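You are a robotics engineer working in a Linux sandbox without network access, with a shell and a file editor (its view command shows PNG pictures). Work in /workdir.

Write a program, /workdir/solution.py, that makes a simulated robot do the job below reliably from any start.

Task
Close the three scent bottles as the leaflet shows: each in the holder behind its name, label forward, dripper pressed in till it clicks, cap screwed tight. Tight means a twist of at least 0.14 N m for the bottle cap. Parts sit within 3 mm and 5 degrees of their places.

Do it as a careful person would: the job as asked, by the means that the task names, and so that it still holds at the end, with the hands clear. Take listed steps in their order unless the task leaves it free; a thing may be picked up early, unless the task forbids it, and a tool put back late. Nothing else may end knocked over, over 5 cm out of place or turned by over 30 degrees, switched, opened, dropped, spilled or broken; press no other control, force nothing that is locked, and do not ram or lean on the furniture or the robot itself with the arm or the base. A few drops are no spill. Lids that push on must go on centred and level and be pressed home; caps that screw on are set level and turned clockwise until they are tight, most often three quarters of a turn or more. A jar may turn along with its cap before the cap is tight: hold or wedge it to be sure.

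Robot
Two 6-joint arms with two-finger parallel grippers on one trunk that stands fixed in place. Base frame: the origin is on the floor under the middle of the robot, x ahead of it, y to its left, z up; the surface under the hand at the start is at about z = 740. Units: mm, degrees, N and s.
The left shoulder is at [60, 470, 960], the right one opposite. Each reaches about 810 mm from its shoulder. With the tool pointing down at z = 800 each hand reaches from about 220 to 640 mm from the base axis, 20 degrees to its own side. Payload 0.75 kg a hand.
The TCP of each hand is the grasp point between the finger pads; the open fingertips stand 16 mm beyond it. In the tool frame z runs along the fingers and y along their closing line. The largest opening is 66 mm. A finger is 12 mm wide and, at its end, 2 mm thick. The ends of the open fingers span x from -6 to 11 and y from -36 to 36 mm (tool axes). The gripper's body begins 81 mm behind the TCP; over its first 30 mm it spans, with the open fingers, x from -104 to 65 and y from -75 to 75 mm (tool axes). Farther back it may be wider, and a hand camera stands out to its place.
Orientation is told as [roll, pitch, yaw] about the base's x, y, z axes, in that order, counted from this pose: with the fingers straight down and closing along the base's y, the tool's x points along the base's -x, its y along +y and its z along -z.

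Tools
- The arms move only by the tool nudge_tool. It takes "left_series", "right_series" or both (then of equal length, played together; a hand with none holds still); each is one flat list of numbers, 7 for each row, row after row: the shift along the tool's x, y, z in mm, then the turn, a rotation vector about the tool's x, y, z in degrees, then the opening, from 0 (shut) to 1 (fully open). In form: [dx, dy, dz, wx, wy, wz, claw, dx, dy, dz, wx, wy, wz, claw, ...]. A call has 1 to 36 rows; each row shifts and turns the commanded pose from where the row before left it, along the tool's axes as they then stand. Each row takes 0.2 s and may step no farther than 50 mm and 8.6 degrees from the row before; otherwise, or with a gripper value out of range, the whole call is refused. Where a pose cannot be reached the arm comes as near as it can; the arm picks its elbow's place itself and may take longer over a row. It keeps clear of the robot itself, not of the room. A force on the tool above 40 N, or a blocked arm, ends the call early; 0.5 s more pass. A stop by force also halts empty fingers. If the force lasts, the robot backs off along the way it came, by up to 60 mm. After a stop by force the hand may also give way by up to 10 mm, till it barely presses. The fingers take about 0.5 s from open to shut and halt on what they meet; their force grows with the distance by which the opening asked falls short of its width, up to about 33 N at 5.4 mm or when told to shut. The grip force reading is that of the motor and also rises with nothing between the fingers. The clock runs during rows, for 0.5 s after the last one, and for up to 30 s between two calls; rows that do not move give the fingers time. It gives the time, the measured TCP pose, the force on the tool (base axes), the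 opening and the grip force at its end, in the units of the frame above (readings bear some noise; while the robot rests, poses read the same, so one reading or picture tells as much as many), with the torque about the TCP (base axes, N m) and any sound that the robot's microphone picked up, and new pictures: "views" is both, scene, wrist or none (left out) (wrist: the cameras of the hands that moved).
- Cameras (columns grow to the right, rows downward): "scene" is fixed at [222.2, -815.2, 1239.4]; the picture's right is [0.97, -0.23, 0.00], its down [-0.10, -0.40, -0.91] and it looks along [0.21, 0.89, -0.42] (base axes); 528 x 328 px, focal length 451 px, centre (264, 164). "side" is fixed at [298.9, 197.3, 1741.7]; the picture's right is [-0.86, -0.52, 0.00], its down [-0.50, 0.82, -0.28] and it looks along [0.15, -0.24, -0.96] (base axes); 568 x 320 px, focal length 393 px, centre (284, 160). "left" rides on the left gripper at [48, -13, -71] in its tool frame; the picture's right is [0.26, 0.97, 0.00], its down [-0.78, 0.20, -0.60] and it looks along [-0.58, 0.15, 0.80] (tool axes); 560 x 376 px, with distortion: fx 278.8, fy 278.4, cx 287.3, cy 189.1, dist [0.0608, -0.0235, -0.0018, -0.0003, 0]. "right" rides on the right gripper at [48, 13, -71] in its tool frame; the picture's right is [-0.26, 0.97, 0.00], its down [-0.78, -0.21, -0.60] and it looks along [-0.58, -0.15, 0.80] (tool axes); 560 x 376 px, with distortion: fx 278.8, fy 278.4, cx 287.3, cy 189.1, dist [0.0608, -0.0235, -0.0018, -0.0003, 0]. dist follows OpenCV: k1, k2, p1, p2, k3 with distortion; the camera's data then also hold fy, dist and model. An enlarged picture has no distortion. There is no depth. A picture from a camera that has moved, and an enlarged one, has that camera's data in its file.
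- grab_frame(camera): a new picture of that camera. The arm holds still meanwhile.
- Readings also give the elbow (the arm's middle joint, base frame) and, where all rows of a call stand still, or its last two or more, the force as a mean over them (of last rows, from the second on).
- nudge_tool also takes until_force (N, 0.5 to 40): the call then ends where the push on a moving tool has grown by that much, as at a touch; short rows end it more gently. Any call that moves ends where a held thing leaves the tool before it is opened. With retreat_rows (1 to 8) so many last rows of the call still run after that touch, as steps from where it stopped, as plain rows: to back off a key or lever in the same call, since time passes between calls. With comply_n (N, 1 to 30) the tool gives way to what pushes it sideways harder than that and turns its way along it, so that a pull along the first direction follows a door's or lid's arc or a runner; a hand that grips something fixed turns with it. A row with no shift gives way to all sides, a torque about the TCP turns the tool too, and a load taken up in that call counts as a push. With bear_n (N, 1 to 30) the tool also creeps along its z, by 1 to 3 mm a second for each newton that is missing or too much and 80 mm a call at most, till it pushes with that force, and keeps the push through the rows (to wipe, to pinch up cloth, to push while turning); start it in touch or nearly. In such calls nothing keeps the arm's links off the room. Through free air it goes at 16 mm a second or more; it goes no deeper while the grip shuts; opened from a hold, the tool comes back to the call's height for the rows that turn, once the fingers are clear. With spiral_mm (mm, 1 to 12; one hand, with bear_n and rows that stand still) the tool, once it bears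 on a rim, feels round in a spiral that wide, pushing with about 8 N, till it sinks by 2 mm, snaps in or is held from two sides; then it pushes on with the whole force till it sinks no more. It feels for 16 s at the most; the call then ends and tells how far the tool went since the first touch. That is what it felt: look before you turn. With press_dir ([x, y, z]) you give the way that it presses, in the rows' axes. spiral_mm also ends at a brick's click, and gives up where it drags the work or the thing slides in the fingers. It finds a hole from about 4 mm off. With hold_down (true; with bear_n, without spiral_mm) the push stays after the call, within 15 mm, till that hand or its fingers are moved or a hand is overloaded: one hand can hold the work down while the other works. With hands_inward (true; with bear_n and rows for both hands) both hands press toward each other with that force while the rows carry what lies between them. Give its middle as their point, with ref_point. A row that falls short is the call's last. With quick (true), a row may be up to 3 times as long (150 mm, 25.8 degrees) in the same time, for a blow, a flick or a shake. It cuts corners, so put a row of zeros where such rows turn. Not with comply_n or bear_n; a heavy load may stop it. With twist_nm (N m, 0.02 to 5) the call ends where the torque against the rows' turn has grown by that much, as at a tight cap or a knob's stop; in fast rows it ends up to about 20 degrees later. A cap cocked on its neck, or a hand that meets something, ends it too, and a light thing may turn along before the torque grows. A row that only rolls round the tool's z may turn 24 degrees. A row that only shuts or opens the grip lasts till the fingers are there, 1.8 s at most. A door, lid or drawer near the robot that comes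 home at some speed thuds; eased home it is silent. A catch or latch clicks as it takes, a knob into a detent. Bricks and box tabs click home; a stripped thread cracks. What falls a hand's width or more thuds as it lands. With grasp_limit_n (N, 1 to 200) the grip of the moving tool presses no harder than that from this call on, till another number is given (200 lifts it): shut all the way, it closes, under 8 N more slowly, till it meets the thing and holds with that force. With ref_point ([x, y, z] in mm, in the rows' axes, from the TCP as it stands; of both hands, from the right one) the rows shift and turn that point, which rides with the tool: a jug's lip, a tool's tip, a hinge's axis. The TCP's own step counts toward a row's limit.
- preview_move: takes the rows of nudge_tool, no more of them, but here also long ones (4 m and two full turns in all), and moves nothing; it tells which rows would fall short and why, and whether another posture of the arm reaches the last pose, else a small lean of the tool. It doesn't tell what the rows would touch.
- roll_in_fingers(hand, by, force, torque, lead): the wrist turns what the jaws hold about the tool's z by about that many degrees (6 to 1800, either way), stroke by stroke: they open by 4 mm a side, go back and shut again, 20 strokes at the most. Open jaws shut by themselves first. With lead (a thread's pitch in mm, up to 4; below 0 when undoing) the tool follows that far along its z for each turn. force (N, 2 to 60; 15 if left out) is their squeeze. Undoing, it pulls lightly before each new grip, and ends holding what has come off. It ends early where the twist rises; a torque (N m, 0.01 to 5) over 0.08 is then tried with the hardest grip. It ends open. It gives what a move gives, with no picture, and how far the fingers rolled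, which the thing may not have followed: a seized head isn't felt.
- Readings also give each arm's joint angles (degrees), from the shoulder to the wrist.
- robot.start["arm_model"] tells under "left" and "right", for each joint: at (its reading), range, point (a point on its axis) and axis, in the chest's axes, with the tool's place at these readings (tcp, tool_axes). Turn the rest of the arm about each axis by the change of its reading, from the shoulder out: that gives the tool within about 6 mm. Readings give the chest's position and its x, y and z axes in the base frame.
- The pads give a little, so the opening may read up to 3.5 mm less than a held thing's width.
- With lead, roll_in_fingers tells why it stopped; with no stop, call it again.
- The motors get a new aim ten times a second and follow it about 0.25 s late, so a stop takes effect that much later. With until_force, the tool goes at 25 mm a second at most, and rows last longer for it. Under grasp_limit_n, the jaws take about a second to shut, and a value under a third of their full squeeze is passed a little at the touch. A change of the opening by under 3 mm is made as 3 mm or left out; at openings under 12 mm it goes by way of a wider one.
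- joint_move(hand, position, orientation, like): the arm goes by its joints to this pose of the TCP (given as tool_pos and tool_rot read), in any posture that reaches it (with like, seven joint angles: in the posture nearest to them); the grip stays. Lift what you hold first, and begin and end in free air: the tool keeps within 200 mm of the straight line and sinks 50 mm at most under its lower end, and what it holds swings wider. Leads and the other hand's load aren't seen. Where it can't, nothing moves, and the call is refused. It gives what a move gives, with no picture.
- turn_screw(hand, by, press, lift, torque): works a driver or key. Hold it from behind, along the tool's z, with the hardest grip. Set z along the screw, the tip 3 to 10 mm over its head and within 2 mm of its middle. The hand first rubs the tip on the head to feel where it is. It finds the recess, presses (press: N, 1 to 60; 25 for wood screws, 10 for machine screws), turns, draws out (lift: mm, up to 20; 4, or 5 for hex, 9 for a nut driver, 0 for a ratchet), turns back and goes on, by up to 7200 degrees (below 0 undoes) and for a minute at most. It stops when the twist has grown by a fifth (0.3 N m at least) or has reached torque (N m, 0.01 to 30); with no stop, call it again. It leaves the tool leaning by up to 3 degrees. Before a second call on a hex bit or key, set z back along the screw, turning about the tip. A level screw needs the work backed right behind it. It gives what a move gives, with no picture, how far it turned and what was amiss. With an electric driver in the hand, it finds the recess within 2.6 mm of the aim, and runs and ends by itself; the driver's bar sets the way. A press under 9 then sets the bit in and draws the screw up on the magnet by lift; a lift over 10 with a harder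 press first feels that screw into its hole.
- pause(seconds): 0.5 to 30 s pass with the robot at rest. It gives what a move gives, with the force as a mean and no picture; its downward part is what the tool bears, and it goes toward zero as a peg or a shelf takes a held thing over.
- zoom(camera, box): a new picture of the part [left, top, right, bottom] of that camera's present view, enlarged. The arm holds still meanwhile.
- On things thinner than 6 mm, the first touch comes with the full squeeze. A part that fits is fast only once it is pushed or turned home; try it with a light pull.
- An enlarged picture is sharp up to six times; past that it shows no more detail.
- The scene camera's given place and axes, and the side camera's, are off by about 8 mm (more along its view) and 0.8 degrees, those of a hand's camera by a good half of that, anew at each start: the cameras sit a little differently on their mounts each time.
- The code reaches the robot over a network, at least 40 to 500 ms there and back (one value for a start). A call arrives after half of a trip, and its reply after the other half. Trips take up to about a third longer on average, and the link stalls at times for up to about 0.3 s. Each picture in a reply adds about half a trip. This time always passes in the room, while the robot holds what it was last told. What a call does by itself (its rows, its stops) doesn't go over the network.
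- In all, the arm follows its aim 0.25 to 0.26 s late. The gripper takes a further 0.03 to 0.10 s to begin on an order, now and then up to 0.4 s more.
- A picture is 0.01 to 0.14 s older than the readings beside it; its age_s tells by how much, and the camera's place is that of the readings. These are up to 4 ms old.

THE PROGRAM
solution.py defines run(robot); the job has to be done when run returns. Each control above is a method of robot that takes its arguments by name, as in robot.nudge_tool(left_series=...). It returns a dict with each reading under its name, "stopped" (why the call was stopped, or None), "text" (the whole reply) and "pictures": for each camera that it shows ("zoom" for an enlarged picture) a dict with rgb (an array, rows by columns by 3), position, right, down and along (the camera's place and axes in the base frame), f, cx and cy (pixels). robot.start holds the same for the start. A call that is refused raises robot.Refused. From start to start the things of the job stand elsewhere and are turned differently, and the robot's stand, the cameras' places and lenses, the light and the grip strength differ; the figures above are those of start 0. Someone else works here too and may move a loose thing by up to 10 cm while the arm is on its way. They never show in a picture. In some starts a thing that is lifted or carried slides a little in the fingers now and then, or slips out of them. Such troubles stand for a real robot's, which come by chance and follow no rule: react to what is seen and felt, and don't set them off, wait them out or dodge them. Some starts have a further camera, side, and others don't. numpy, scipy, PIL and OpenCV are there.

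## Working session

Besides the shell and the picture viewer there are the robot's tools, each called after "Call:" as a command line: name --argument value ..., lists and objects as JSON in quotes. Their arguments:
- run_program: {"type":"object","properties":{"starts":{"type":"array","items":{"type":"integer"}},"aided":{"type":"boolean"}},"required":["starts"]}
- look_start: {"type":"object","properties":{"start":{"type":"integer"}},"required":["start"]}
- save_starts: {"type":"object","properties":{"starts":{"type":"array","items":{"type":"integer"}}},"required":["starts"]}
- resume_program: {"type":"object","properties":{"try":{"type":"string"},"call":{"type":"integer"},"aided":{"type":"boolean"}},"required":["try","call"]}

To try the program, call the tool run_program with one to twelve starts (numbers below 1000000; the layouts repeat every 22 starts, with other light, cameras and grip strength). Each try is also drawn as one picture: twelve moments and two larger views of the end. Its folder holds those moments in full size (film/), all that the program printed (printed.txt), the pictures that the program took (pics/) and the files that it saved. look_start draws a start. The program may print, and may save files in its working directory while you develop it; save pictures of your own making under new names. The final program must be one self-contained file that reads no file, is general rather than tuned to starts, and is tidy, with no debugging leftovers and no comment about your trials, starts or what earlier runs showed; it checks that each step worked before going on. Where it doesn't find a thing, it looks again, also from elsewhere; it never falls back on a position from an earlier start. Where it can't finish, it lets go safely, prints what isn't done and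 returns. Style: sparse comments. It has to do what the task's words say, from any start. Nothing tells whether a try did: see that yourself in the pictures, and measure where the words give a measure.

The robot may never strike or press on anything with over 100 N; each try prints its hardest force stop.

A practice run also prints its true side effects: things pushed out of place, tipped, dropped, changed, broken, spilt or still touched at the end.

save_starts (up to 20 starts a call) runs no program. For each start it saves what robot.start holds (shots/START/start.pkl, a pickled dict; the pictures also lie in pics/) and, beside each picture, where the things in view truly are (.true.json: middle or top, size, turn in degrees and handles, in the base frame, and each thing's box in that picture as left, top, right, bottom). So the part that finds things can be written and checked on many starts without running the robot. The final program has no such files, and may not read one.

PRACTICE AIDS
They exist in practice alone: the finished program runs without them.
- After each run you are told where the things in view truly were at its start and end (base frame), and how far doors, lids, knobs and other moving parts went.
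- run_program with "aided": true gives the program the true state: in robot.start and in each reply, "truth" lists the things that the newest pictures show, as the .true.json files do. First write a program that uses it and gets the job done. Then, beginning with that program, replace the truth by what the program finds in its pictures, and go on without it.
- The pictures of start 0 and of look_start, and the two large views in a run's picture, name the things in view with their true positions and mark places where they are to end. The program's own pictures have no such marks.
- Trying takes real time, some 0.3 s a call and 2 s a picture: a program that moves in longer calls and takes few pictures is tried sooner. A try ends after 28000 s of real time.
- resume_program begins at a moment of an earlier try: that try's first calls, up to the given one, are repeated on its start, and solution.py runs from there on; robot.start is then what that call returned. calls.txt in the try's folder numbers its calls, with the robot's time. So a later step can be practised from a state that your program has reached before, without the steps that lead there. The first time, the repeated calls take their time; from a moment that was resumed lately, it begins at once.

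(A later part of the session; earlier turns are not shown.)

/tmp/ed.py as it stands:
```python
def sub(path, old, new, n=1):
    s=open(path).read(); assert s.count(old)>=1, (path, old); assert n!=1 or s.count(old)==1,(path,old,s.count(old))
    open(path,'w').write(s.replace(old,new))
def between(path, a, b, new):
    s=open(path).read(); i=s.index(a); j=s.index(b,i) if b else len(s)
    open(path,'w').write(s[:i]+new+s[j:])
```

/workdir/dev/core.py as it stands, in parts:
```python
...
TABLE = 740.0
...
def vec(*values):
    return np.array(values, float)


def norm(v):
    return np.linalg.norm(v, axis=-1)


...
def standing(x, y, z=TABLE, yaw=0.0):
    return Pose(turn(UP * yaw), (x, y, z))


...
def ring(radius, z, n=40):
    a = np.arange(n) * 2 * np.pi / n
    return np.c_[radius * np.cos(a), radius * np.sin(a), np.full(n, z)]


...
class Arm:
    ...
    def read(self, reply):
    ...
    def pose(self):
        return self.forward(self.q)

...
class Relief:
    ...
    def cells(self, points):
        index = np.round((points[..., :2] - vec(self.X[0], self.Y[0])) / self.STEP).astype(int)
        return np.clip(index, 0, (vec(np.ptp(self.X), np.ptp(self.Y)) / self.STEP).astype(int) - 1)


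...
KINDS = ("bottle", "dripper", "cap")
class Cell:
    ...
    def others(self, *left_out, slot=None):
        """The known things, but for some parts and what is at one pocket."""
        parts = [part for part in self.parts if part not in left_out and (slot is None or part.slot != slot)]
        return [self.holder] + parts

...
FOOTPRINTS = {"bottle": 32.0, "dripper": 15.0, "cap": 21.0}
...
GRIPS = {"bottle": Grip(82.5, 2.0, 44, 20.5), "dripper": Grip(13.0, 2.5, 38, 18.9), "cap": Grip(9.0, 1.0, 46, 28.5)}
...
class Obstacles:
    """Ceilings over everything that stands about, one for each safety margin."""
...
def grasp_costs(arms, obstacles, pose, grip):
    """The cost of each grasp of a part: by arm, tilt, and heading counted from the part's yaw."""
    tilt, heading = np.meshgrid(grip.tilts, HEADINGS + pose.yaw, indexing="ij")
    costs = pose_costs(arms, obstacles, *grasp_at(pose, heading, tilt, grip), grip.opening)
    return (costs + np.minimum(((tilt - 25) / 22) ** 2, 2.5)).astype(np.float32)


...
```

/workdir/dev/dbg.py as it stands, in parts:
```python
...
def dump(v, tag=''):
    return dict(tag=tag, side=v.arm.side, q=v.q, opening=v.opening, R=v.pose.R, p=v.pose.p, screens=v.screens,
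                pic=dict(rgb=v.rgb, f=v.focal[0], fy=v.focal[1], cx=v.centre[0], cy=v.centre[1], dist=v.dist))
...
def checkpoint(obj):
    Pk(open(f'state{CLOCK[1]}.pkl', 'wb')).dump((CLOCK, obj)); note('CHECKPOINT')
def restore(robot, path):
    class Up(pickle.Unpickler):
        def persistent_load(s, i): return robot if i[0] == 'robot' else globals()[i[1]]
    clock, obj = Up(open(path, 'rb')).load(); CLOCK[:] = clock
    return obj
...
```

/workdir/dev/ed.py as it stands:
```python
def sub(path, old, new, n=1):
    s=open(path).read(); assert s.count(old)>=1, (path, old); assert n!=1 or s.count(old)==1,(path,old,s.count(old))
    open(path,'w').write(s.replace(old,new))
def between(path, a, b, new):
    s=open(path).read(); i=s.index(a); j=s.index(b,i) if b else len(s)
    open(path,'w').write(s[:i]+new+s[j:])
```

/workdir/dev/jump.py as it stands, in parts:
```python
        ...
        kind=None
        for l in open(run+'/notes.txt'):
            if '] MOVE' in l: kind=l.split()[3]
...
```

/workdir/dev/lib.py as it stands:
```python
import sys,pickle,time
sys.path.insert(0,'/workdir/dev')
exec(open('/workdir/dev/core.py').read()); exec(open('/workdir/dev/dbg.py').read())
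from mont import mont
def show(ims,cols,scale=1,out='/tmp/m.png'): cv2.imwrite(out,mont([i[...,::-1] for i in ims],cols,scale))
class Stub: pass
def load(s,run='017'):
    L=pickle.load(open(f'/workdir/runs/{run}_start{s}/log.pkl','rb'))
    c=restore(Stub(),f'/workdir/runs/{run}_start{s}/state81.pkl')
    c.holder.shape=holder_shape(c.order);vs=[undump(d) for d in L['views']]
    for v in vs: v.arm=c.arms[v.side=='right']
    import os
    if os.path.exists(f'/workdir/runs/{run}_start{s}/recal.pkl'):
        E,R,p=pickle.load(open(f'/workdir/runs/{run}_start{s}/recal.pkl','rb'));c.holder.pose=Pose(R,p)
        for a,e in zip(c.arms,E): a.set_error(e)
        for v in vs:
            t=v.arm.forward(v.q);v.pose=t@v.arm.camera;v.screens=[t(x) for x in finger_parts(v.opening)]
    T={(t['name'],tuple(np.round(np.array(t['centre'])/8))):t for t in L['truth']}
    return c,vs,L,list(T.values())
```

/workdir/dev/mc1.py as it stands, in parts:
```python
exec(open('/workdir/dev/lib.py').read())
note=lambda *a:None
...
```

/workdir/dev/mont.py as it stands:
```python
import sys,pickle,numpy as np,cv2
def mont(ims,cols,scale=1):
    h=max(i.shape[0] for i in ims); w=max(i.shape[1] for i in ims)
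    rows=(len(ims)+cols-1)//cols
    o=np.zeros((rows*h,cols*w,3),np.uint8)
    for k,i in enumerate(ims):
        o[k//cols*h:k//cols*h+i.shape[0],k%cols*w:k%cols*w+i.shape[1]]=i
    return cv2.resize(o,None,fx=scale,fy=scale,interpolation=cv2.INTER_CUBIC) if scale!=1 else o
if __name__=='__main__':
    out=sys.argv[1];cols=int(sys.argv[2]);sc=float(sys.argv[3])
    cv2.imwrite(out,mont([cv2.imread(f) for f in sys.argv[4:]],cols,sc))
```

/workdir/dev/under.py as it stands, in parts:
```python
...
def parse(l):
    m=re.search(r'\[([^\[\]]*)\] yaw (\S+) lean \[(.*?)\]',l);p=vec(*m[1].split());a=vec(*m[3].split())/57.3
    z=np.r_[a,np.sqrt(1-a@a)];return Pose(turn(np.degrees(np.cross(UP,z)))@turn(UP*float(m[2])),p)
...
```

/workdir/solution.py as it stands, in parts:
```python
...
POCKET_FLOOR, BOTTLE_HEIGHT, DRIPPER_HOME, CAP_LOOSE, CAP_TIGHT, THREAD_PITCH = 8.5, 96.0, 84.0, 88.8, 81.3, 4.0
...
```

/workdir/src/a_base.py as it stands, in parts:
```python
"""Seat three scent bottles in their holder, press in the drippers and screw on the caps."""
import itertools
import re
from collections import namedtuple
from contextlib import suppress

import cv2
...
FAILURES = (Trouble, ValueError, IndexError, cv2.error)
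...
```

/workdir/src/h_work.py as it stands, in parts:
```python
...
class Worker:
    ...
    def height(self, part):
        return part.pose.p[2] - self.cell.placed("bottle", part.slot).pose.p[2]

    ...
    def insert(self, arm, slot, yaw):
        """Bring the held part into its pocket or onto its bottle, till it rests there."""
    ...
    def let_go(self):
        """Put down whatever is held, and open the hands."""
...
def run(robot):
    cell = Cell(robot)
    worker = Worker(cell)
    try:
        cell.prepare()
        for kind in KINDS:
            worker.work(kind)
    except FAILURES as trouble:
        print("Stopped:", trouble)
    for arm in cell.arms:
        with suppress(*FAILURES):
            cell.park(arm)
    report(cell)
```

```bash
cd /workdir && cat > dev/mc2.py <<'E'
exec(open('/workdir/dev/lib.py').read())
import glob
note=lambda *a:None
rng=np.random.default_rng(0);out=[]
for run in sorted(glob.glob('/workdir/runs/027_start*')):
    L=open(run+'/notes.txt').read().split('\n');ck=None;seen=[]
    for l in L:
        if 'CHECKPOINT' in l: ck=int(re.search(r'#(\d+)',l)[1])
        if '] MOVE' in l:
            kind=l.split()[3];p=np.array(re.search(r'MOVE \w+ \[(.*?)\]',l)[1].split(),float)
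            cell=restore(Stub(),f'{run}/state{ck}.pkl').cell
            if cell.relief is None: continue
            part=min(cell.parts,key=lambda q:norm(q.pose.p-p))
            ob=Obstacles(cell.relief,cell.others(part));n=0
            for _ in range(60):
                a=rng.uniform(0,2*np.pi);q=p+rng.uniform(55,100)*vec(np.cos(a),np.sin(a),0);q[2]=TABLE
                i,j=np.moveaxis(ob.cells(q+np.vstack([ring(r,0) for r in(3,10,FOOTPRINTS[kind]+5)])),-1,0)
                if (ob.ceilings[i,j,0]>TABLE+5).any(): continue
                c=grasp_costs(cell.arms,ob,standing(*q),GRIPS[kind]).min()
                out.append((kind,*q[:2],q[1]-cell.holder.pose.p[1],c));n+=1
                if n==8: break
pickle.dump(out,open('/tmp/mc2.pkl','wb'))
im=np.full((700,1000,3),255,np.uint8)
for k,x,y,dy,c in out:
    col=(0,170,0) if c<6 else (255,160,0) if c<np.inf else (255,0,0)
    cv2.putText(im,k[0],(int(500-dy),int(850-x)),0,0.45,col,1)
cv2.rectangle(im,(500-108,850-572),(500+108,850-486),(0,0,0))
for x in range(200,800,100): cv2.putText(im,str(x),(5,850-x),0,0.5,(0,0,0))
cv2.imwrite('/tmp/m.png',im[...,::-1])
for k in KINDS:
    c=np.array([o[-1] for o in out if o[0]==k]);print(k,len(c),'inf',np.isinf(c).mean(),'>6',(c>6).mean())
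E
time python3 dev/mc2.py
```

```text
bottle 272 inf 0.0 >6 0.0
dripper 288 inf 0.0 >6 0.0
cap 288 inf 0.013888888888888888 >6 0.020833333333333332
real	0m16.734s
user	0m15.135s
sys	0m1.678s
```

View /tmp/m.png

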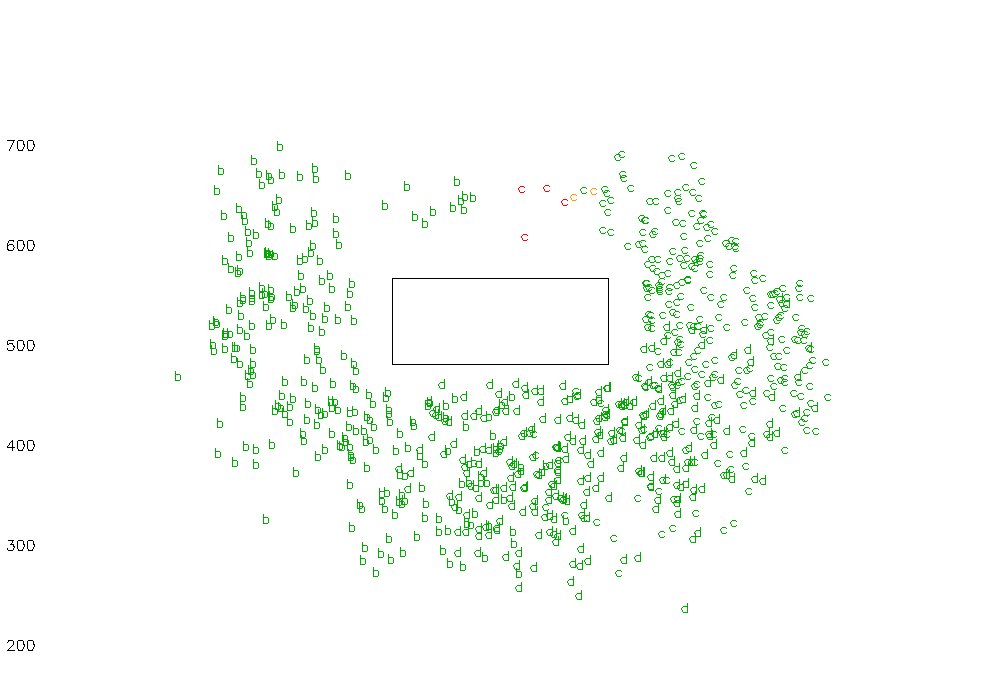

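```bash
cd /workdir && for s in 116 120 121 133 135; do echo == $s; grep "\] stroke \|MOVE cap" runs/027_start$s/notes.txt | awk '/MOVE/{print "--"; next} {if ($4<83.2) print}' | sed 's/\[[-0-9. ]*\]$//' | cut -c1-150; done
```

```text
== 116
--
[1033s #759] stroke 83.13 0.04 14 14 13 8 3 1 28.1 26.9 
[1052s #771] stroke 82.47 0.04 12 11 10 9 3 11 27.9 27.0 
[1072s #784] stroke 81.87 0.34 30 23 14 29 33 31 39 27.7 24.1 
[1081s #792] stroke 81.6 0.52 65 27.7 27.1 
--
[1320s #954] stroke 82.98 0.05 14 9 15 5 5 5 28.7 27.3 
[1338s #966] stroke 82.55 0.04 13 13 11 6 5 8 28.9 26.9 
[1356s #978] stroke 81.91 0.03 15 11 11 1 5 6 27.7 26.9 
[1375s #990] stroke 81.62 0.2 16 14 15 17 11 25 27.7 26.6 
[1386s #998] stroke 81.26 0.27 21 39 27.9 26.8 
[1403s #1010] stroke 81.02 0.43 35 28 21 35 35 52 27.7 27.1 
--
[1688s #1201] stroke 82.57 0.05 18 11 11 9 2 10 28.9 27.2 
[1710s #1217] stroke 82.28 0.14 17 13 11 9 17 22 27.7 27.6 
[1726s #1228] stroke 81.92 0.28 35 37 29 38 27.9 25.9 
[1736s #1237] stroke 81.75 0.27 40 28.9 27.4 
== 120
--
[1178s #695] stroke 82.66 0.0 9 4 3 2 -1 4 28.7 31.6 
[1199s #707] stroke 82.1 0.03 8 8 5 4 5 2 28.7 31.3 
[1223s #720] stroke 81.69 0.2 4 4 1 16 16 24 25 27.6 31.2 
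[1240s #730] stroke 81.35 0.42 32 33 47 27.7 31.0 
[1258s #741] stroke 81.49 0.33 32 26 23 19 38 27.7 31.5 
--
[1604s #942] stroke 82.52 0.09 20 14 14 8 4 7 28.9 30.6 
[1626s #954] stroke 82.07 0.05 16 14 6 2 5 8 28.7 30.6 
[1647s #966] stroke 81.66 0.2 13 10 15 16 13 26 27.7 31.3 
[1659s #973] stroke 81.33 0.27 38 27.9 31.2 
[1673s #982] stroke 81.2 0.3 14 31 41 27.9 31.4 
--
[1987s #1148] stroke 82.95 0.02 12 9 4 3 6 10 28.9 30.7 
[2010s #1161] stroke 82.41 0.1 14 13 9 5 10 18 27.7 30.6 
[2036s #1175] stroke 81.97 0.54 27 32 30 29 34 30 59 27.7 28.6 
[2048s #1183] stroke 81.86 0.42 53 28.3 30.9 
== 121
--
[759s #620] stroke 82.51 0.05 13 13 15 12 3 1 28.9 32.8 
[779s #634] stroke 82.26 0.27 13 14 20 24 25 29 28 33 28.5 33.1 
[788s #641] stroke 81.89 0.7 81 27.8 33.2 
--
[1015s #803] stroke 82.87 0.08 13 13 10 3 5 10 28.1 33.3 
[1031s #815] stroke 82.71 0.05 13 10 10 4 6 5 28.1 33.2 
[1051s #829] stroke 81.9 0.27 11 12 14 16 18 28 27 32 28.9 33.5 
[1062s #837] stroke 81.44 0.35 25 44 28.9 33.8 
--
[1306s #1009] stroke 82.87 0.04 10 12 7 7 4 9 28.1 32.8 
[1326s #1024] stroke 82.32 0.15 13 11 13 2 9 25 28.9 33.2 
[1341s #1037] stroke 81.97 0.45 36 36 53 28.1 33.1 
[1352s #1046] stroke 81.81 0.38 22 36 50 27.8 32.8 
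== 133
--
[914s #726] stroke 83.09 0.02 9 10 7 0 0 2 28.1 28.0 
[940s #748] stroke 82.77 0.04 12 9 5 4 6 2 27.8 27.9 
[962s #764] stroke 82.32 0.06 14 9 -1 6 8 1 28.8 28.2 
[984s #781] stroke 81.79 0.21 10 11 20 12 26 24 25 28.6 28.0 
[993s #788] stroke 81.23 0.42 50 28.3 27.5 
[1003s #797] stroke 81.23 0.44 52 27.6 27.9 
--
[1251s #980] stroke 82.57 0.04 9 10 12 6 10 7 27.6 27.9 
[1268s #992] stroke 82.08 0.04 9 12 9 12 8 2 28.1 28.0 
[1287s #1004] stroke 81.96 0.02 11 6 7 5 0 6 28.8 28.2 
[1316s #1030] stroke 81.68 0.2 10 10 9 14 22 27 27.8 27.9 
[1341s #1053] stroke 81.29 0.4 31 34 48 27.6 28.3 
[1361s #1070] stroke 81.09 0.31 24 17 20 33 39 27.6 24.9 
--
[1596s #1233] stroke 83.15 0.02 14 14 13 8 8 5 28.8 27.7 
[1614s #1245] stroke 82.67 0.07 16 17 13 13 4 2 28.8 27.6 
[1631s #1257] stroke 82.04 0.06 21 16 9 8 7 2 27.6 27.9 
[1651s #1270] stroke 81.59 0.22 20 13 20 22 12 22 28 27.8 27.3 
[1661s #1278] stroke 81.54 0.27 37 42 27.8 28.1 
[1677s #1290] stroke 81.16 0.27 28 21 20 33 36 39 27.8 25.5 
== 135
--
[981s #634] stroke 82.83 0.03 14 1 9 9 6 2 28.1 33.3 
[1020s #662] stroke 81.65 0.16 12 7 9 17 11 22 28.1 31.5 
[1039s #673] stroke 81.67 0.45 14 27 34 33 56 27.6 29.7 
[1050s #680] stroke 81.56 0.45 58 28.8 33.5 
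--
[1354s #862] stroke 82.33 0.07 10 16 12 9 1 9 28.1 32.2 
[1377s #876] stroke 82.0 0.17 13 14 10 12 18 22 28.1 31.8 
[1394s #888] stroke 81.29 0.27 23 30 36 27.8 32.9 
[1408s #898] stroke 81.43 0.27 38 28.8 33.1 
--
[1708s #1068] stroke 82.74 0.07 15 10 7 4 1 5 28.6 32.5 
[1728s #1080] stroke 82.54 0.14 15 9 8 1 14 19 28.8 32.7 
[1740s #1088] stroke 81.93 0.27 30 35 28.1 33.3 
[1755s #1098] stroke 81.83 0.44 27 33 33 52 27.6 33.0 
```

```bash
cd /workdir && python3 - <<'E'
import sys; sys.path.insert(0,'dev')
from ed import sub
sub('src/a_base.py','''"""Seat three scent bottles in their holder, press in the drippers and screw on the caps."""
''','''"""Seat three scent bottles in their holder, press in the drippers and screw on the caps.

Both arms are first calibrated on the holder. The parts are then found, and followed, by fitting their shapes to
the hand cameras' pictures. Units: mm, degrees, N and N m, in the base frame.
"""
''')
sub('src/h_work.py','''        print("Stopped:", trouble)
''','''        print("Stopped:", trouble)
        with suppress(*FAILURES):
            worker.let_go()
''')
E
python3 dev/final.py -w -l && python3 -c "import ast;ast.parse(open('solution.py').read())" && grep -n "#" solution.py; grep -n "open(\|pickle\|truth\|note(\|print(" solution.py; grep -n -B2 -A2 '^$' solution.py | awk 'NR<0'; python3 - <<'E'
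import re
s=open('/workdir/solution.py').read()
L=s.split('\n')
for i,l in enumerate(L):
    if re.match(r'(def|class) ',l) and not (L[i-1]=='' and (L[i-2]=='' or L[i-2].startswith('# --'))): print('blank lines',i+1,l)
    if l.endswith(' '): print('trailing',i+1)
E
sed -n '/^class Worker/,$p' solution.py | tail -130
```

```text
unused name STEP 1127
unused name BASE_FRONT 1128
unused name BASE_TOP 1128
unused name MARGINS 1356
unused name COSTS 1356
undefined set()
1940 lines; 0 over 120
31:# ---------------------------------------------------------------- geometry
109:# ---------------------------------------------------------------- shapes
269:# ---------------------------------------------------------------- pictures and model fitting
485:# ---------------------------------------------------------------- arms
492:# How far a joint's command lies from the joint while it turns backwards, and forwards; refined as the arm moves.
520:    # kinematics
590:    # readings and rows
802:    # pictures
826:# ---------------------------------------------------------------- calibration on the holder
948:# ---------------------------------------------------------------- finding the parts
1158:# ---------------------------------------------------------------- the work place
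1329:# ---------------------------------------------------------------- planning
1335:# A point of the fingers, the tip, goes this high on a part's axis and this far short of it. Fallen parts are pinched.
1344:# A part is taken with the tool at a heading and tilt, and brought to a goal: at a pocket, or else on the table.
1578:# ---------------------------------------------------------------- the job
1580:# How far above its seat a part is clear of what it goes into, and how far above it may rest when it is in.
1593:    # looking
1666:    # handling
1791:    # making fast
1866:    # the whole
1268:                print("Trying again:", trouble)
1914:                print("Looking again:", trouble)
1922:    print("Not done: " + ", ".join(undone) if undone else "All three bottles are in the holder and closed.")
1933:        print("Stopped:", trouble)
        dripper.pushes += 1
        dripper.home = self.height(dripper) < DRIPPER_HOME + (2 if arm.clicked else 0.8 if dripper.pushes > 3 else -9)

    def press_again(self, dripper):
        """Press on the dripper's flange from above, with its nozzle between the fingertips."""
        obstacles = Obstacles(self.cell.relief, self.cell.others(slot=dripper.slot))
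        a, t, g = cheapest(grasp_costs(self.cell.arms, obstacles, standing(*dripper.pose.p), ASTRIDE))
        arm = self.cell.arms[a]
        self.reach(arm, dripper, HEADINGS[g], TILTS[t], ASTRIDE)
        arm.set_opening(ASTRIDE.width)
        arm.clicked = False
        p, R = grasp_at(dripper.pose, HEADINGS[g], TILTS[t], ASTRIDE._replace(height=FLANGE_TOP))
        gap = arm.lower(Pose(R, p), CORNER, 2.0, -3.0, 0.7)
        self.press(arm, dripper, (9, 12, 15, 18, 21, 24, 27, 30, 32, 34, 36) if gap > -2.3 else ())

    def stroke(self, arm, cap, length, free, careful):
        """Turn the gripped cap clockwise, step by step. Returns the most twist felt beyond that of free running."""
        start, angle, most, twist = arm.pose, 0.0, 0.0, 0.0
        low = self.height(cap) < CAP_TIGHT + 4
        while angle < length - 2 and most < TIGHT_TWIST:
            step = 3 if careful else 15 if not low else 8 if twist < 0.08 else 4
            angles = angle + step * np.linspace(0.2, 1, 5)
            poses = [start.turned(-UP * a, cap.pose.p).shifted(-UP * THREAD_PITCH * a / 360) for a in angles]
            arm.check(arm.follow(poses, -UP * 4, learn=False))
            angle = angles[-1]
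            felt = [torque for at, torque in free if abs(at - angle) <= 15]
            twist = arm.torque[2] - (np.clip(np.median(felt), 0.05, 0.35) if felt else 0.15)
            most = max(most, twist)
            if not low:
                free.append((angle, arm.torque[2]))
        return most

    def screw(self, cap):
        """Turn a cap stroke by stroke till the twist rises, twice, with the cap down on its bottle."""
        grip = GRIPS["cap"]
        arm, tilt, first, length = stroke_plan(self.cell, cap)
        self.reach(arm, cap, first, tilt, grip)
        free, firm, idle, lowest = [], 0, 0.0, self.height(cap)
        while idle < 450:
            angle = length if self.height(cap) > CAP_TIGHT + 2 else min(length, 45)
            arm.set_opening(0, grasp_limit_n=GRIP_FORCE)
            if abs(arm.opening - grip.width) > 3:
                raise Trouble("the cap is not between the fingers")
            twist = self.stroke(arm, cap, angle, free, firm > 0)
            self.release(arm, grip.opening, 0)
            turned = wrap(arm.attitude[0] - first)
            headings = first + turned * (1 - eased(int(abs(turned) / 6) + 2))
            arm.check(arm.follow([Pose(R, p) for p, R in zip(*grasp_at(cap.pose, headings, tilt, grip))]))
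            self.close_in(arm, cap, first, tilt, grip)
            idle, lowest = (0.0, self.height(cap)) if self.height(cap) < lowest - 0.5 else (idle + angle, lowest)
            firm += self.height(cap) < CAP_TIGHT + 3 and twist > (TIGHT_TWIST if idle < 200 else 0.17)
            if firm == 2:
                cap.home = True
                return
        raise Trouble("a cap does not go down on its thread")

    # the whole

    def step(self, kind):
        """Do the next thing for a kind of part."""
        parts = [part for part in self.cell.parts if part.kind == kind and not part.home]
        for part in parts:
            if part.slot is not None:
                return self.screw(part) if kind == "cap" else self.press_again(part)
        for part in parts:
            move = None if part.upright else Righting(self.cell, part).next_move()
            if move:
                return self.turn_over(move)
        self.transfer(Planner(self.cell, kind).next_move())

    def put_back(self, arm):
        """Stand the held part on a free spot, or else let it straight down till it rests on something."""
        with suppress(*FAILURES):
            arm.lift(arm.pose.shifted(UP * 15), 5)
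            self.check_grip(arm)
        for _ in range(2):
            with suppress(*FAILURES):
                self.hover(arm, easiest_spot(self.cell, arm).shifted(UP * 25))
                break
        if arm.opening > 4:
            bottom = (arm.pose @ arm.grasp)(arm.held.shape.points)[:, 2].min()
            arm.lower(arm.pose.shifted(UP * (TABLE - bottom)), CORNER, -50, -8.0)

    def let_go(self):
        """Put down whatever is held, and open the hands."""
        for arm in self.cell.arms:
            arm.read(self.cell.robot.pause(seconds=0.5))
            if arm.held and arm.held.slot is None and arm.opening > 4:
                with suppress(*FAILURES):
                    self.put_back(arm)
            if arm.claw < 0.3:
                self.release(arm, max(arm.opening + 15, 44), 0)

    def work(self, kind):
        """Make all parts of a kind fast. After any trouble, look round afresh."""
        cell, troubles = self.cell, 0
        for _ in range(40):
            if not cell.due(kind) or troubles > 7:
                return
            try:
                if cell.relief is None:
                    cell.survey()
                self.step(kind)
            except FAILURES as trouble:
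                print("Looking again:", trouble)
                self.let_go()
                troubles, cell.relief = troubles + 1, None


def report(cell):
    undone = [f"{SCENTS[scent]} {kind}" for kind in KINDS for slot, scent in enumerate(cell.order or range(3))
              if not cell.done(kind, slot)]
    print("Not done: " + ", ".join(undone) if undone else "All three bottles are in the holder and closed.")


def run(robot):
    cell = Cell(robot)
    worker = Worker(cell)
    try:
        cell.prepare()
        for kind in KINDS:
            worker.work(kind)
    except FAILURES as trouble:
        print("Stopped:", trouble)
        with suppress(*FAILURES):
            worker.let_go()
    for arm in cell.arms:
        with suppress(*FAILURES):
            cell.park(arm)
    report(cell)
```

```bash
cd /workdir && python3 - <<'E'
import sys; sys.path.insert(0,'dev')
from ed import sub
sub('src/h_work.py','''        dripper.home = self.height(dripper) < DRIPPER_HOME + (2 if arm.clicked else 0.8 if dripper.pushes > 3 else -9)
''','''        proud = self.height(dripper) - DRIPPER_HOME
        dripper.home = proud < 2 if arm.clicked else (dripper.pushes > 3 and proud < 0.8)
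''')
E
python3 dev/final.py -w && mkdir -p bak/v028 && cp src/* solution.py bak/v028/ && md5sum solution.py
```

```text
unused name STEP 1127
unused name BASE_FRONT 1128
unused name BASE_TOP 1128
unused name MARGINS 1356
unused name COSTS 1356
undefined set()
1941 lines; 0 over 120
9719c27cc36e135ad9d3b8c16d41ffe5  solution.py
```

Call:
run_program --starts '[12,13,14,15,16,17,18,19,20,21]' --aided false

```text
start 12: the program ran to its end; ended at 1816 s after 1145 calls; force stops 0; side effects: none; picture: runs/028_start12/film.png
truly, at the start (base frame, mm): spearmint scent bottle middle [421.0, 64.0, 788.0], turned -174.0 degrees; eucalyptus scent bottle middle [597.0, 207.0, 788.0], turned 153.0 degrees; rosemary scent bottle middle [406.0, 182.0, 788.0], turned 78.0 degrees; dripper middle [455.0, -75.0, 752.0], turned 80.0 degrees; bottle cap middle [599.0, -140.0, 755.0], turned 68.0 degrees; dripper middle [341.0, -97.0, 752.0], turned 160.0 degrees; bottle cap middle [535.0, -197.0, 755.0], turned -107.0 degrees; dripper middle [423.0, -222.0, 752.0], turned -28.0 degrees; bottle cap middle [645.0, -210.0, 755.0], turned 100.0 degrees; notched rail middle [423.0, 355.0, 750.0], turned -90.0 degrees; notched rail middle [475.0, 355.0, 750.0], turned -90.0 degrees; foot cup middle [448.0, -410.0, 752.0], turned -86.0 degrees; square tube middle [618.0, -330.0, 790.0], turned -87.0 degrees; pattern screen middle [543.0, -395.0, 750.0], turned -96.0 degrees
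truly, at the end (base frame, mm): spearmint scent bottle middle [538.0, 42.0, 796.0], turned -91.0 degrees; eucalyptus scent bottle middle [538.0, -30.0, 796.0], turned -90.0 degrees; rosemary scent bottle middle [538.0, -102.0, 796.0], turned -89.0 degrees; dripper middle [538.0, -30.0, 844.0], turned 146.0 degrees; bottle cap middle [599.0, -140.0, 755.0], turned 68.0 degrees; dripper middle [538.0, 42.0, 844.0], turned -152.0 degrees; bottle cap middle [538.0, -102.0, 844.0], turned -170.0 degrees; dripper middle [538.0, -102.0, 844.0], turned -108.0 degrees; bottle cap middle [682.0, -276.0, 755.0], turned 104.0 degrees; foot cup middle [448.0, -410.0, 752.0], turned -86.0 degrees; notched rail middle [423.0, 355.0, 750.0], turned -90.0 degrees; light slat middle [448.0, 478.0, 749.0], turned 0.0 degrees; light slat middle [448.0, 526.0, 749.0], turned 0.0 degrees; notched rail middle [475.0, 355.0, 750.0], turned -90.0 degrees; dark slat middle [448.0, 574.0, 749.0], turned 0.0 degrees; pattern screen middle [543.0, -395.0, 750.0], turned -96.0 degrees
Looking again: the left arm was stopped: stopped in row 7 (left hand): the held thing left the tool; the commanded pose is now the measured one
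Looking again: a cap is not where it was
Looking again: no cap was found within reach
Looking again: no cap was found within reach
Looking again: no cap was found within reach
Looking again: no cap was found within reach
Looking again: no cap was found within reach
Looking again: no cap was found within reach
Looking again: no cap was found within reach
Not done: spearmint cap, eucalyptus cap

start 13: the program ran to its end; ended at 1619 s after 1201 calls; force stops 0; side effects: none; picture: runs/028_start13/film.png
truly, at the start (base frame, mm): spearmint scent bottle middle [522.0, 78.0, 788.0], turned -87.0 degrees; eucalyptus scent bottle middle [589.0, 100.0, 788.0], turned 42.0 degrees; rosemary scent bottle middle [395.0, 8.0, 788.0], turned -92.0 degrees; dripper middle [418.0, -102.0, 752.0], turned -151.0 degrees; bottle cap middle [381.0, -222.0, 755.0], turned -78.0 degrees; dripper middle [446.0, -181.0, 752.0], turned -146.0 degrees; bottle cap middle [523.0, -325.0, 755.0], turned 97.0 degrees; dripper middle [345.0, -275.0, 752.0], turned 116.0 degrees; bottle cap middle [622.0, -287.0, 755.0], turned 76.0 degrees; notched rail middle [423.0, 255.0, 750.0], turned -90.0 degrees; foot cup middle [448.0, -510.0, 752.0], turned -86.0 degrees; notched rail middle [475.0, 255.0, 750.0], turned -90.0 degrees; square tube middle [618.0, -430.0, 790.0], turned -87.0 degrees; pattern screen middle [543.0, -495.0, 750.0], turned -96.0 degrees; light slat middle [448.0, 378.0, 749.0], turned 0.0 degrees
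truly, at the end (base frame, mm): spearmint scent bottle middle [538.0, -58.0, 796.0], turned -91.0 degrees; eucalyptus scent bottle middle [538.0, -130.0, 796.0], turned -92.0 degrees; rosemary scent bottle middle [538.0, -202.0, 796.0], turned -91.0 degrees; dripper middle [538.0, -58.0, 844.0], turned -103.0 degrees; bottle cap middle [538.0, -58.0, 844.0], turned 0.0 degrees; dripper middle [538.0, -202.0, 844.0], turned -152.0 degrees; bottle cap middle [538.0, -130.0, 844.0], turned 89.0 degrees; dripper middle [538.0, -130.0, 844.0], turned 69.0 degrees; bottle cap middle [538.0, -202.0, 844.0], turned 115.0 degrees; light slat middle [448.0, 426.0, 749.0], turned 0.0 degrees; light slat middle [448.0, 378.0, 749.0], turned 0.0 degrees; dark slat middle [448.0, 474.0, 749.0], turned 0.0 degrees; foot cup middle [448.0, -510.0, 752.0], turned -86.0 degrees; notched rail middle [423.0, 255.0, 750.0], turned -90.0 degrees; notched rail middle [475.0, 255.0, 750.0], turned -90.0 degrees; pattern screen middle [543.0, -495.0, 750.0], turned -96.0 degrees
All three bottles are in the holder and closed.

start 14: the program ran to its end; ended at 1442 s after 1133 calls; force stops 0; side effects: none; picture: runs/028_start14/film.png
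truly, at the start (base frame, mm): spearmint scent bottle middle [510.0, 149.0, 788.0], turned 166.0 degrees; eucalyptus scent bottle middle [581.0, 189.0, 788.0], turned -124.0 degrees; rosemary scent bottle middle [424.0, 82.0, 788.0], turned -97.0 degrees; dripper middle [429.0, -25.0, 752.0], turned 62.0 degrees; bottle cap middle [402.0, -235.0, 755.0], turned 86.0 degrees; dripper middle [384.0, -108.0, 752.0], turned -141.0 degrees; bottle cap middle [529.0, -247.0, 755.0], turned -113.0 degrees; dripper middle [342.0, -70.0, 752.0], turned 89.0 degrees; bottle cap middle [610.0, -157.0, 755.0], turned 78.0 degrees; foot cup middle [448.0, -410.0, 752.0], turned -86.0 degrees; square tube middle [618.0, -330.0, 790.0], turned -87.0 degrees; pattern screen middle [543.0, -395.0, 750.0], turned -96.0 degrees; notched rail middle [423.0, 355.0, 750.0], turned -90.0 degrees; notched rail middle [475.0, 355.0, 750.0], turned -90.0 degrees
truly, at the end (base frame, mm): spearmint scent bottle middle [538.0, 42.0, 796.0], turned -91.0 degrees; eucalyptus scent bottle middle [538.0, -30.0, 796.0], turned -91.0 degrees; rosemary scent bottle middle [538.0, -102.0, 796.0], turned -91.0 degrees; dripper middle [538.0, -30.0, 844.0], turned 121.0 degrees; bottle cap middle [538.0, -102.0, 844.0], turned 20.0 degrees; dripper middle [538.0, -102.0, 844.0], turned 129.0 degrees; bottle cap middle [538.0, -30.0, 844.0], turned -40.0 degrees; dripper middle [538.0, 42.0, 844.0], turned 150.0 degrees; bottle cap middle [538.0, 42.0, 845.0], turned 59.0 degrees; notched rail middle [423.0, 355.0, 750.0], turned -90.0 degrees; foot cup middle [448.0, -410.0, 752.0], turned -86.0 degrees; light slat middle [448.0, 478.0, 749.0], turned 0.0 degrees; notched rail middle [475.0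, 355.0, 750.0], turned -90.0 degrees; light slat middle [448.0, 526.0, 749.0], turned 0.0 degrees; dark slat middle [448.0, 574.0, 749.0], turned 0.0 degrees; pattern screen middle [543.0, -395.0, 750.0], turned -96.0 degrees
All three bottles are in the holder and closed.

start 15: the program ran to its end; ended at 1804 s after 1211 calls; force stops 0; side effects: none; picture: runs/028_start15/film.png
truly, at the start (base frame, mm): spearmint scent bottle middle [433.0, 101.0, 788.0], turned 170.0 degrees; eucalyptus scent bottle middle [611.0, 298.0, 788.0], turned -83.0 degrees; rosemary scent bottle middle [347.0, 151.0, 788.0], turned -22.0 degrees; dripper middle [408.0, 46.0, 752.0], turned 115.0 degrees; bottle cap middle [380.0, -6.0, 755.0], turned 84.0 degrees; dripper middle [347.0, 48.0, 752.0], turned 116.0 degrees; bottle cap middle [477.0, -99.0, 755.0], turned 101.0 degrees; dripper middle [522.0, -151.0, 752.0], turned 61.0 degrees; bottle cap middle [584.0, -100.0, 755.0], turned 25.0 degrees; foot cup middle [448.0, -310.0, 752.0], turned -86.0 degrees; square tube middle [618.0, -230.0, 790.0], turned -87.0 degrees; pattern screen middle [543.0, -295.0, 750.0], turned -96.0 degrees; notched rail middle [423.0, 455.0, 750.0], turned -90.0 degrees; notched rail middle [475.0, 455.0, 750.0], turned -90.0 degrees
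truly, at the end (base frame, mm): spearmint scent bottle middle [538.0, 142.0, 796.0], turned -91.0 degrees; eucalyptus scent bottle middle [538.0, 70.0, 796.0], turned -91.0 degrees; rosemary scent bottle middle [538.0, -2.0, 796.0], turned -91.0 degrees; dripper middle [538.0, 142.0, 844.0], turned -152.0 degrees; bottle cap middle [538.0, 142.0, 844.0], turned 80.0 degrees; dripper middle [538.0, 70.0, 844.0], turned 66.0 degrees; bottle cap middle [538.0, 70.0, 844.0], turned 46.0 degrees; dripper middle [538.0, -2.0, 844.0], turned 135.0 degrees; bottle cap middle [538.0, -2.0, 844.0], turned 47.0 degrees; notched rail middle [423.0, 455.0, 750.0], turned -90.0 degrees; notched rail middle [475.0, 455.0, 750.0], turned -90.0 degrees; foot cup middle [448.0, -310.0, 752.0], turned -86.0 degrees; guide lid middle [448.0, -540.0, 748.0], turned -95.0 degrees; light slat middle [448.0, 578.0, 749.0], turned 0.0 degrees; light slat middle [448.0, 626.0, 749.0], turned 0.0 degrees; pattern screen middle [543.0, -295.0, 750.0], turned -96.0 degrees
All three bottles are in the holder and closed.

start 16: the program ran to its end; ended at 1538 s after 1220 calls; force stops 0; side effects: none; picture: runs/028_start16/film.png
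truly, at the start (base frame, mm): spearmint scent bottle middle [564.0, 140.0, 788.0], turned -85.0 degrees; eucalyptus scent bottle middle [647.0, 159.0, 788.0], turned -87.0 degrees; rosemary scent bottle middle [427.0, 132.0, 788.0], turned -152.0 degrees; dripper middle [384.0, -13.0, 752.0], turned 106.0 degrees; bottle cap middle [438.0, -239.0, 755.0], turned 68.0 degrees; dripper middle [435.0, -106.0, 752.0], turned 67.0 degrees; bottle cap middle [519.0, -246.0, 755.0], turned 96.0 degrees; dripper middle [368.0, -175.0, 752.0], turned 114.0 degrees; bottle cap middle [608.0, -126.0, 755.0], turned 67.0 degrees; notched rail middle [423.0, 355.0, 750.0], turned -90.0 degrees; foot cup middle [448.0, -410.0, 752.0], turned -86.0 degrees; notched rail middle [475.0, 355.0, 750.0], turned -90.0 degrees; square tube middle [618.0, -330.0, 790.0], turned -87.0 degrees; pattern screen middle [543.0, -395.0, 750.0], turned -96.0 degrees
truly, at the end (base frame, mm): spearmint scent bottle middle [538.0, 42.0, 796.0], turned -91.0 degrees; eucalyptus scent bottle middle [538.0, -30.0, 796.0], turned -89.0 degrees; rosemary scent bottle middle [538.0, -102.0, 796.0], turned -90.0 degrees; dripper middle [538.0, 42.0, 844.0], turned 170.0 degrees; bottle cap middle [538.0, -102.0, 844.0], turned 118.0 degrees; dripper middle [538.0, -30.0, 844.0], turned 137.0 degrees; bottle cap middle [538.0, -30.0, 844.0], turned 164.0 degrees; bottle cap middle [538.0, 42.0, 845.0], turned 9.0 degrees; foot cup middle [448.0, -410.0, 752.0], turned -86.0 degrees; notched rail middle [423.0, 355.0, 750.0], turned -90.0 degrees; light slat middle [448.0, 478.0, 749.0], turned 0.0 degrees; light slat middle [448.0, 526.0, 749.0], turned 0.0 degrees; notched rail middle [475.0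, 355.0, 750.0], turned -90.0 degrees; dark slat middle [448.0, 574.0, 749.0], turned 0.0 degrees; pattern screen middle [543.0, -395.0, 750.0], turned -96.0 degrees; guide lid middle [448.0, -640.0, 748.0], turned -95.0 degrees
All three bottles are in the holder and closed.

start 17: the program ran to its end; ended at 1583 s after 1276 calls; force stops 0; side effects: none; picture: runs/028_start17/film.png
truly, at the start (base frame, mm): spearmint scent bottle middle [410.0, 50.0, 788.0], turned -128.0 degrees; eucalyptus scent bottle middle [591.0, 123.0, 788.0], turned -157.0 degrees; rosemary scent bottle middle [338.0, 111.0, 788.0], turned -48.0 degrees; dripper middle [392.0, -42.0, 752.0], turned 64.0 degrees; bottle cap middle [436.0, -249.0, 755.0], turned 129.0 degrees; dripper middle [387.0, -132.0, 752.0], turned -160.0 degrees; bottle cap middle [535.0, -223.0, 755.0], turned 76.0 degrees; dripper middle [404.0, -86.0, 752.0], turned 65.0 degrees; bottle cap middle [635.0, -209.0, 755.0], turned 108.0 degrees; foot cup middle [448.0, -410.0, 752.0], turned -86.0 degrees; square tube middle [618.0, -330.0, 790.0], turned -87.0 degrees; pattern screen middle [543.0, -395.0, 750.0], turned -96.0 degrees; notched rail middle [423.0, 355.0, 750.0], turned -90.0 degrees; notched rail middle [475.0, 355.0, 750.0], turned -90.0 degrees
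truly, at the end (base frame, mm): spearmint scent bottle middle [538.0, 42.0, 796.0], turned -90.0 degrees; eucalyptus scent bottle middle [538.0, -30.0, 796.0], turned -91.0 degrees; rosemary scent bottle middle [538.0, -102.0, 796.0], turned -91.0 degrees; dripper middle [538.0, 42.0, 844.0], turned 122.0 degrees; bottle cap middle [538.0, -30.0, 844.0], turned 92.0 degrees; dripper middle [538.0, -102.0, 844.0], turned -120.0 degrees; bottle cap middle [538.0, -102.0, 844.0], turned 21.0 degrees; dripper middle [538.0, -30.0, 844.0], turned 2.0 degrees; bottle cap middle [538.0, 42.0, 844.0], turned 167.0 degrees; notched rail middle [423.0, 355.0, 750.0], turned -90.0 degrees; light slat middle [448.0, 478.0, 749.0], turned 0.0 degrees; foot cup middle [448.0, -410.0, 752.0], turned -86.0 degrees; light slat middle [448.0, 526.0, 749.0], turned 0.0 degrees; notched rail middle [475.0, 355.0, 750.0], turned -90.0 degrees; dark slat middle [448.0, 574.0, 749.0], turned 0.0 degrees; pattern screen middle [543.0, -395.0, 750.0], turned -96.0 degrees
Looking again: a dripper is not where it was
All three bottles are in the holder and closed.

start 18: the program ran to its end; ended at 1946 s after 1231 calls; force stops 0; side effects: none; picture: runs/028_start18/film.png
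truly, at the start (base frame, mm): spearmint scent bottle middle [534.0, 164.0, 788.0], turned 63.0 degrees; eucalyptus scent bottle middle [612.0, 89.0, 788.0], turned -79.0 degrees; rosemary scent bottle middle [387.0, 45.0, 788.0], turned -95.0 degrees; dripper middle [416.0, -61.0, 752.0], turned 104.0 degrees; bottle cap middle [378.0, -130.0, 755.0], turned 119.0 degrees; dripper middle [547.0, -194.0, 752.0], turned 109.0 degrees; bottle cap middle [654.0, -110.0, 755.0], turned 23.0 degrees; dripper middle [440.0, -138.0, 752.0], turned -145.0 degrees; bottle cap middle [565.0, -250.0, 755.0], turned 122.0 degrees; foot cup middle [448.0, -410.0, 752.0], turned -86.0 degrees; square tube middle [618.0, -330.0, 790.0], turned -87.0 degrees; pattern screen middle [543.0, -395.0, 750.0], turned -96.0 degrees; notched rail middle [423.0, 355.0, 750.0], turned -90.0 degrees; notched rail middle [475.0, 355.0, 750.0], turned -90.0 degrees
truly, at the end (base frame, mm): spearmint scent bottle middle [538.0, 42.0, 796.0], turned -91.0 degrees; eucalyptus scent bottle middle [538.0, -30.0, 796.0], turned -91.0 degrees; rosemary scent bottle middle [538.0, -102.0, 796.0], turned -91.0 degrees; dripper middle [538.0, 42.0, 844.0], turned 96.0 degrees; bottle cap middle [538.0, 42.0, 844.0], turned 157.0 degrees; dripper middle [538.0, -102.0, 844.0], turned 46.0 degrees; bottle cap middle [538.0, -30.0, 844.0], turned -28.0 degrees; dripper middle [538.0, -30.0, 844.0], turned -76.0 degrees; bottle cap middle [538.0, -102.0, 844.0], turned -159.0 degrees; foot cup middle [448.0, -410.0, 752.0], turned -86.0 degrees; notched rail middle [423.0, 355.0, 750.0], turned -90.0 degrees; light slat middle [448.0, 478.0, 749.0], turned 0.0 degrees; notched rail middle [475.0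, 355.0, 750.0], turned -90.0 degrees; light slat middle [448.0, 526.0, 749.0], turned 0.0 degrees; dark slat middle [448.0, 574.0, 749.0], turned 0.0 degrees; pattern screen middle [543.0, -395.0, 750.0], turned -96.0 degrees
All three bottles are in the holder and closed.

start 19: the program ran to its end; ended at 2281 s after 1434 calls; force stops 0; side effects: none; picture: runs/028_start19/film.png
truly, at the start (base frame, mm): spearmint scent bottle middle [531.0, 174.0, 788.0], turned 126.0 degrees; eucalyptus scent bottle middle [633.0, 115.0, 788.0], turned -67.0 degrees; rosemary scent bottle middle [383.0, 88.0, 788.0], turned 140.0 degrees; dripper middle [397.0, -32.0, 752.0], turned 60.0 degrees; bottle cap middle [371.0, -198.0, 755.0], turned 55.0 degrees; dripper middle [491.0, -175.0, 752.0], turned 58.0 degrees; bottle cap middle [622.0, -91.0, 755.0], turned 121.0 degrees; dripper middle [431.0, -244.0, 752.0], turned 68.0 degrees; bottle cap middle [559.0, -219.0, 755.0], turned -112.0 degrees; notched rail middle [423.0, 355.0, 750.0], turned -90.0 degrees; notched rail middle [475.0, 355.0, 750.0], turned -90.0 degrees; foot cup middle [448.0, -410.0, 752.0], turned -86.0 degrees
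truly, at the end (base frame, mm): spearmint scent bottle middle [538.0, 42.0, 796.0], turned -90.0 degrees; eucalyptus scent bottle middle [659.0, 4.0, 760.0], turned -35.0 degrees; rosemary scent bottle middle [538.0, -102.0, 796.0], turned -92.0 degrees; dripper middle [538.0, 42.0, 844.0], turned 114.0 degrees; bottle cap middle [538.0, 42.0, 844.0], turned 134.0 degrees; dripper middle [538.0, -102.0, 844.0], turned 6.0 degrees; bottle cap middle [622.0, -91.0, 755.0], turned 121.0 degrees; dripper middle [431.0, -244.0, 752.0], turned 68.0 degrees; bottle cap middle [538.0, -102.0, 845.0], turned -101.0 degrees; notched rail middle [423.0, 355.0, 750.0], turned -90.0 degrees; foot cup middle [448.0, -410.0, 752.0], turned -86.0 degrees; light slat middle [448.0, 478.0, 749.0], turned 0.0 degrees; notched rail middle [475.0, 355.0, 750.0], turned -90.0 degrees; light slat middle [448.0, 526.0, 749.0], turned 0.0 degrees; dark slat middle [448.0, 574.0, 749.0], turned 0.0 degrees; pattern screen middle [543.0, -395.0, 750.0], turned -96.0 degrees
Looking again: the left arm was stopped: stopped in row 12 (left hand): the held thing left the tool; the commanded pose is now the measured one
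Looking again: the right arm was stopped: stopped in row 7 (right hand): the held thing left the tool; the commanded pose is now the measured one
Looking again: no bottle was found within reach
Looking again: no bottle was found within reach
Looking again: no bottle was found within reach
Looking again: no bottle was found within reach
Looking again: no bottle was found within reach
Looking again: no bottle was found within reach
Not done: eucalyptus bottle, eucalyptus dripper, eucalyptus cap

start 20: the program ran to its end; ended at 1755 s after 1361 calls; force stops 0; side effects: none; picture: runs/028_start20/film.png
truly, at the start (base frame, mm): spearmint scent bottle middle [412.0, 20.0, 788.0], turned -109.0 degrees; eucalyptus scent bottle middle [524.0, 109.0, 788.0], turned 174.0 degrees; rosemary scent bottle middle [420.0, 121.0, 788.0], turned -56.0 degrees; dripper middle [393.0, -81.0, 752.0], turned 70.0 degrees; bottle cap middle [365.0, -258.0, 755.0], turned 69.0 degrees; dripper middle [415.0, -124.0, 752.0], turned -119.0 degrees; bottle cap middle [547.0, -287.0, 755.0], turned 6.0 degrees; dripper middle [341.0, -141.0, 752.0], turned -136.0 degrees; bottle cap middle [627.0, -182.0, 755.0], turned 119.0 degrees; notched rail middle [423.0, 305.0, 750.0], turned -90.0 degrees
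truly, at the end (base frame, mm): spearmint scent bottle middle [538.0, -8.0, 796.0], turned -90.0 degrees; eucalyptus scent bottle middle [538.0, -80.0, 796.0], turned -91.0 degrees; rosemary scent bottle middle [538.0, -152.0, 796.0], turned -92.0 degrees; dripper middle [538.0, -8.0, 844.0], turned 156.0 degrees; bottle cap middle [538.0, -152.0, 845.0], turned 144.0 degrees; dripper middle [538.0, -152.0, 844.0], turned 165.0 degrees; bottle cap middle [538.0, -80.0, 844.0], turned 119.0 degrees; bottle cap middle [538.0, -8.0, 844.0], turned 125.0 degrees; foot cup middle [448.0, -460.0, 752.0], turned -86.0 degrees; light slat middle [448.0, 428.0, 749.0], turned 0.0 degrees; light slat middle [448.0, 476.0, 749.0], turned 0.0 degrees; notched rail middle [423.0, 305.0, 750.0], turned -90.0 degrees; dark slat middle [448.0, 524.0, 749.0], turned 0.0 degrees; notched rail middle [475.0, 305.0, 750.0], turned -90.0 degrees; pattern screen middle [543.0, -445.0, 750.0], turned -96.0 degrees; square tube middle [618.0, -380.0, 790.0], turned -87.0 degrees
Looking again: a dripper is not where it was
All three bottles are in the holder and closed.

start 21: the program ran to its end; ended at 1804 s after 1214 calls; force stops 0; side effects: none; picture: runs/028_start21/film.png
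truly, at the start (base frame, mm): spearmint scent bottle middle [430.0, 84.0, 788.0], turned -119.0 degrees; eucalyptus scent bottle middle [547.0, 226.0, 788.0], turned 5.0 degrees; rosemary scent bottle middle [483.0, 182.0, 788.0], turned -111.0 degrees; dripper middle [433.0, 12.0, 752.0], turned 86.0 degrees; bottle cap middle [505.0, -170.0, 755.0], turned 74.0 degrees; dripper middle [417.0, -40.0, 752.0], turned -146.0 degrees; bottle cap middle [564.0, -186.0, 755.0], turned 83.0 degrees; dripper middle [424.0, -131.0, 752.0], turned 14.0 degrees; bottle cap middle [613.0, -91.0, 755.0], turned 118.0 degrees; foot cup middle [448.0, -360.0, 752.0], turned -86.0 degrees; square tube middle [618.0, -280.0, 790.0], turned -87.0 degrees; pattern screen middle [543.0, -345.0, 750.0], turned -96.0 degrees; notched rail middle [423.0, 405.0, 750.0], turned -90.0 degrees; notched rail middle [475.0, 405.0, 750.0], turned -90.0 degrees
truly, at the end (base frame, mm): spearmint scent bottle middle [538.0, 92.0, 796.0], turned -91.0 degrees; eucalyptus scent bottle middle [538.0, 20.0, 796.0], turned -91.0 degrees; rosemary scent bottle middle [538.0, -52.0, 796.0], turned -91.0 degrees; dripper middle [538.0, 92.0, 844.0], turned 69.0 degrees; bottle cap middle [538.0, -52.0, 845.0], turned 148.0 degrees; dripper middle [538.0, 20.0, 844.0], turned 161.0 degrees; bottle cap middle [538.0, 92.0, 844.0], turned 134.0 degrees; dripper middle [538.0, -52.0, 844.0], turned 63.0 degrees; bottle cap middle [538.0, 20.0, 844.0], turned 116.0 degrees; notched rail middle [423.0, 405.0, 750.0], turned -90.0 degrees; foot cup middle [448.0, -360.0, 752.0], turned -86.0 degrees; notched rail middle [475.0, 405.0, 750.0], turned -90.0 degrees; light slat middle [448.0, 528.0,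 749.0], turned 0.0 degrees; light slat middle [448.0, 576.0, 749.0], turned 0.0 degrees; guide lid middle [448.0, -590.0, 748.0], turned -95.0 degrees; pattern screen middle [543.0, -345.0, 750.0], turned -96.0 degrees
All three bottles are in the holder and closed.
```

```bash
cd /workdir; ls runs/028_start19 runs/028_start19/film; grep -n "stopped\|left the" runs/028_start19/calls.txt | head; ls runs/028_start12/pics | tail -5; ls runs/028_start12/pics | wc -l
```

```text
runs/028_start19:
calls.txt
film
film.png
pics
printed.txt
solution.py

runs/028_start19/film:
00_0s.png
01_48s.png
02_93s.png
03_199s.png
04_332s.png
05_517s.png
06_742s.png
07_925s.png
08_1158s.png
09_1587s.png
10_1951s.png
11_2281s.png
990_left.png
994_left.json
994_left.png
997_left.json
997_left.png
492
```

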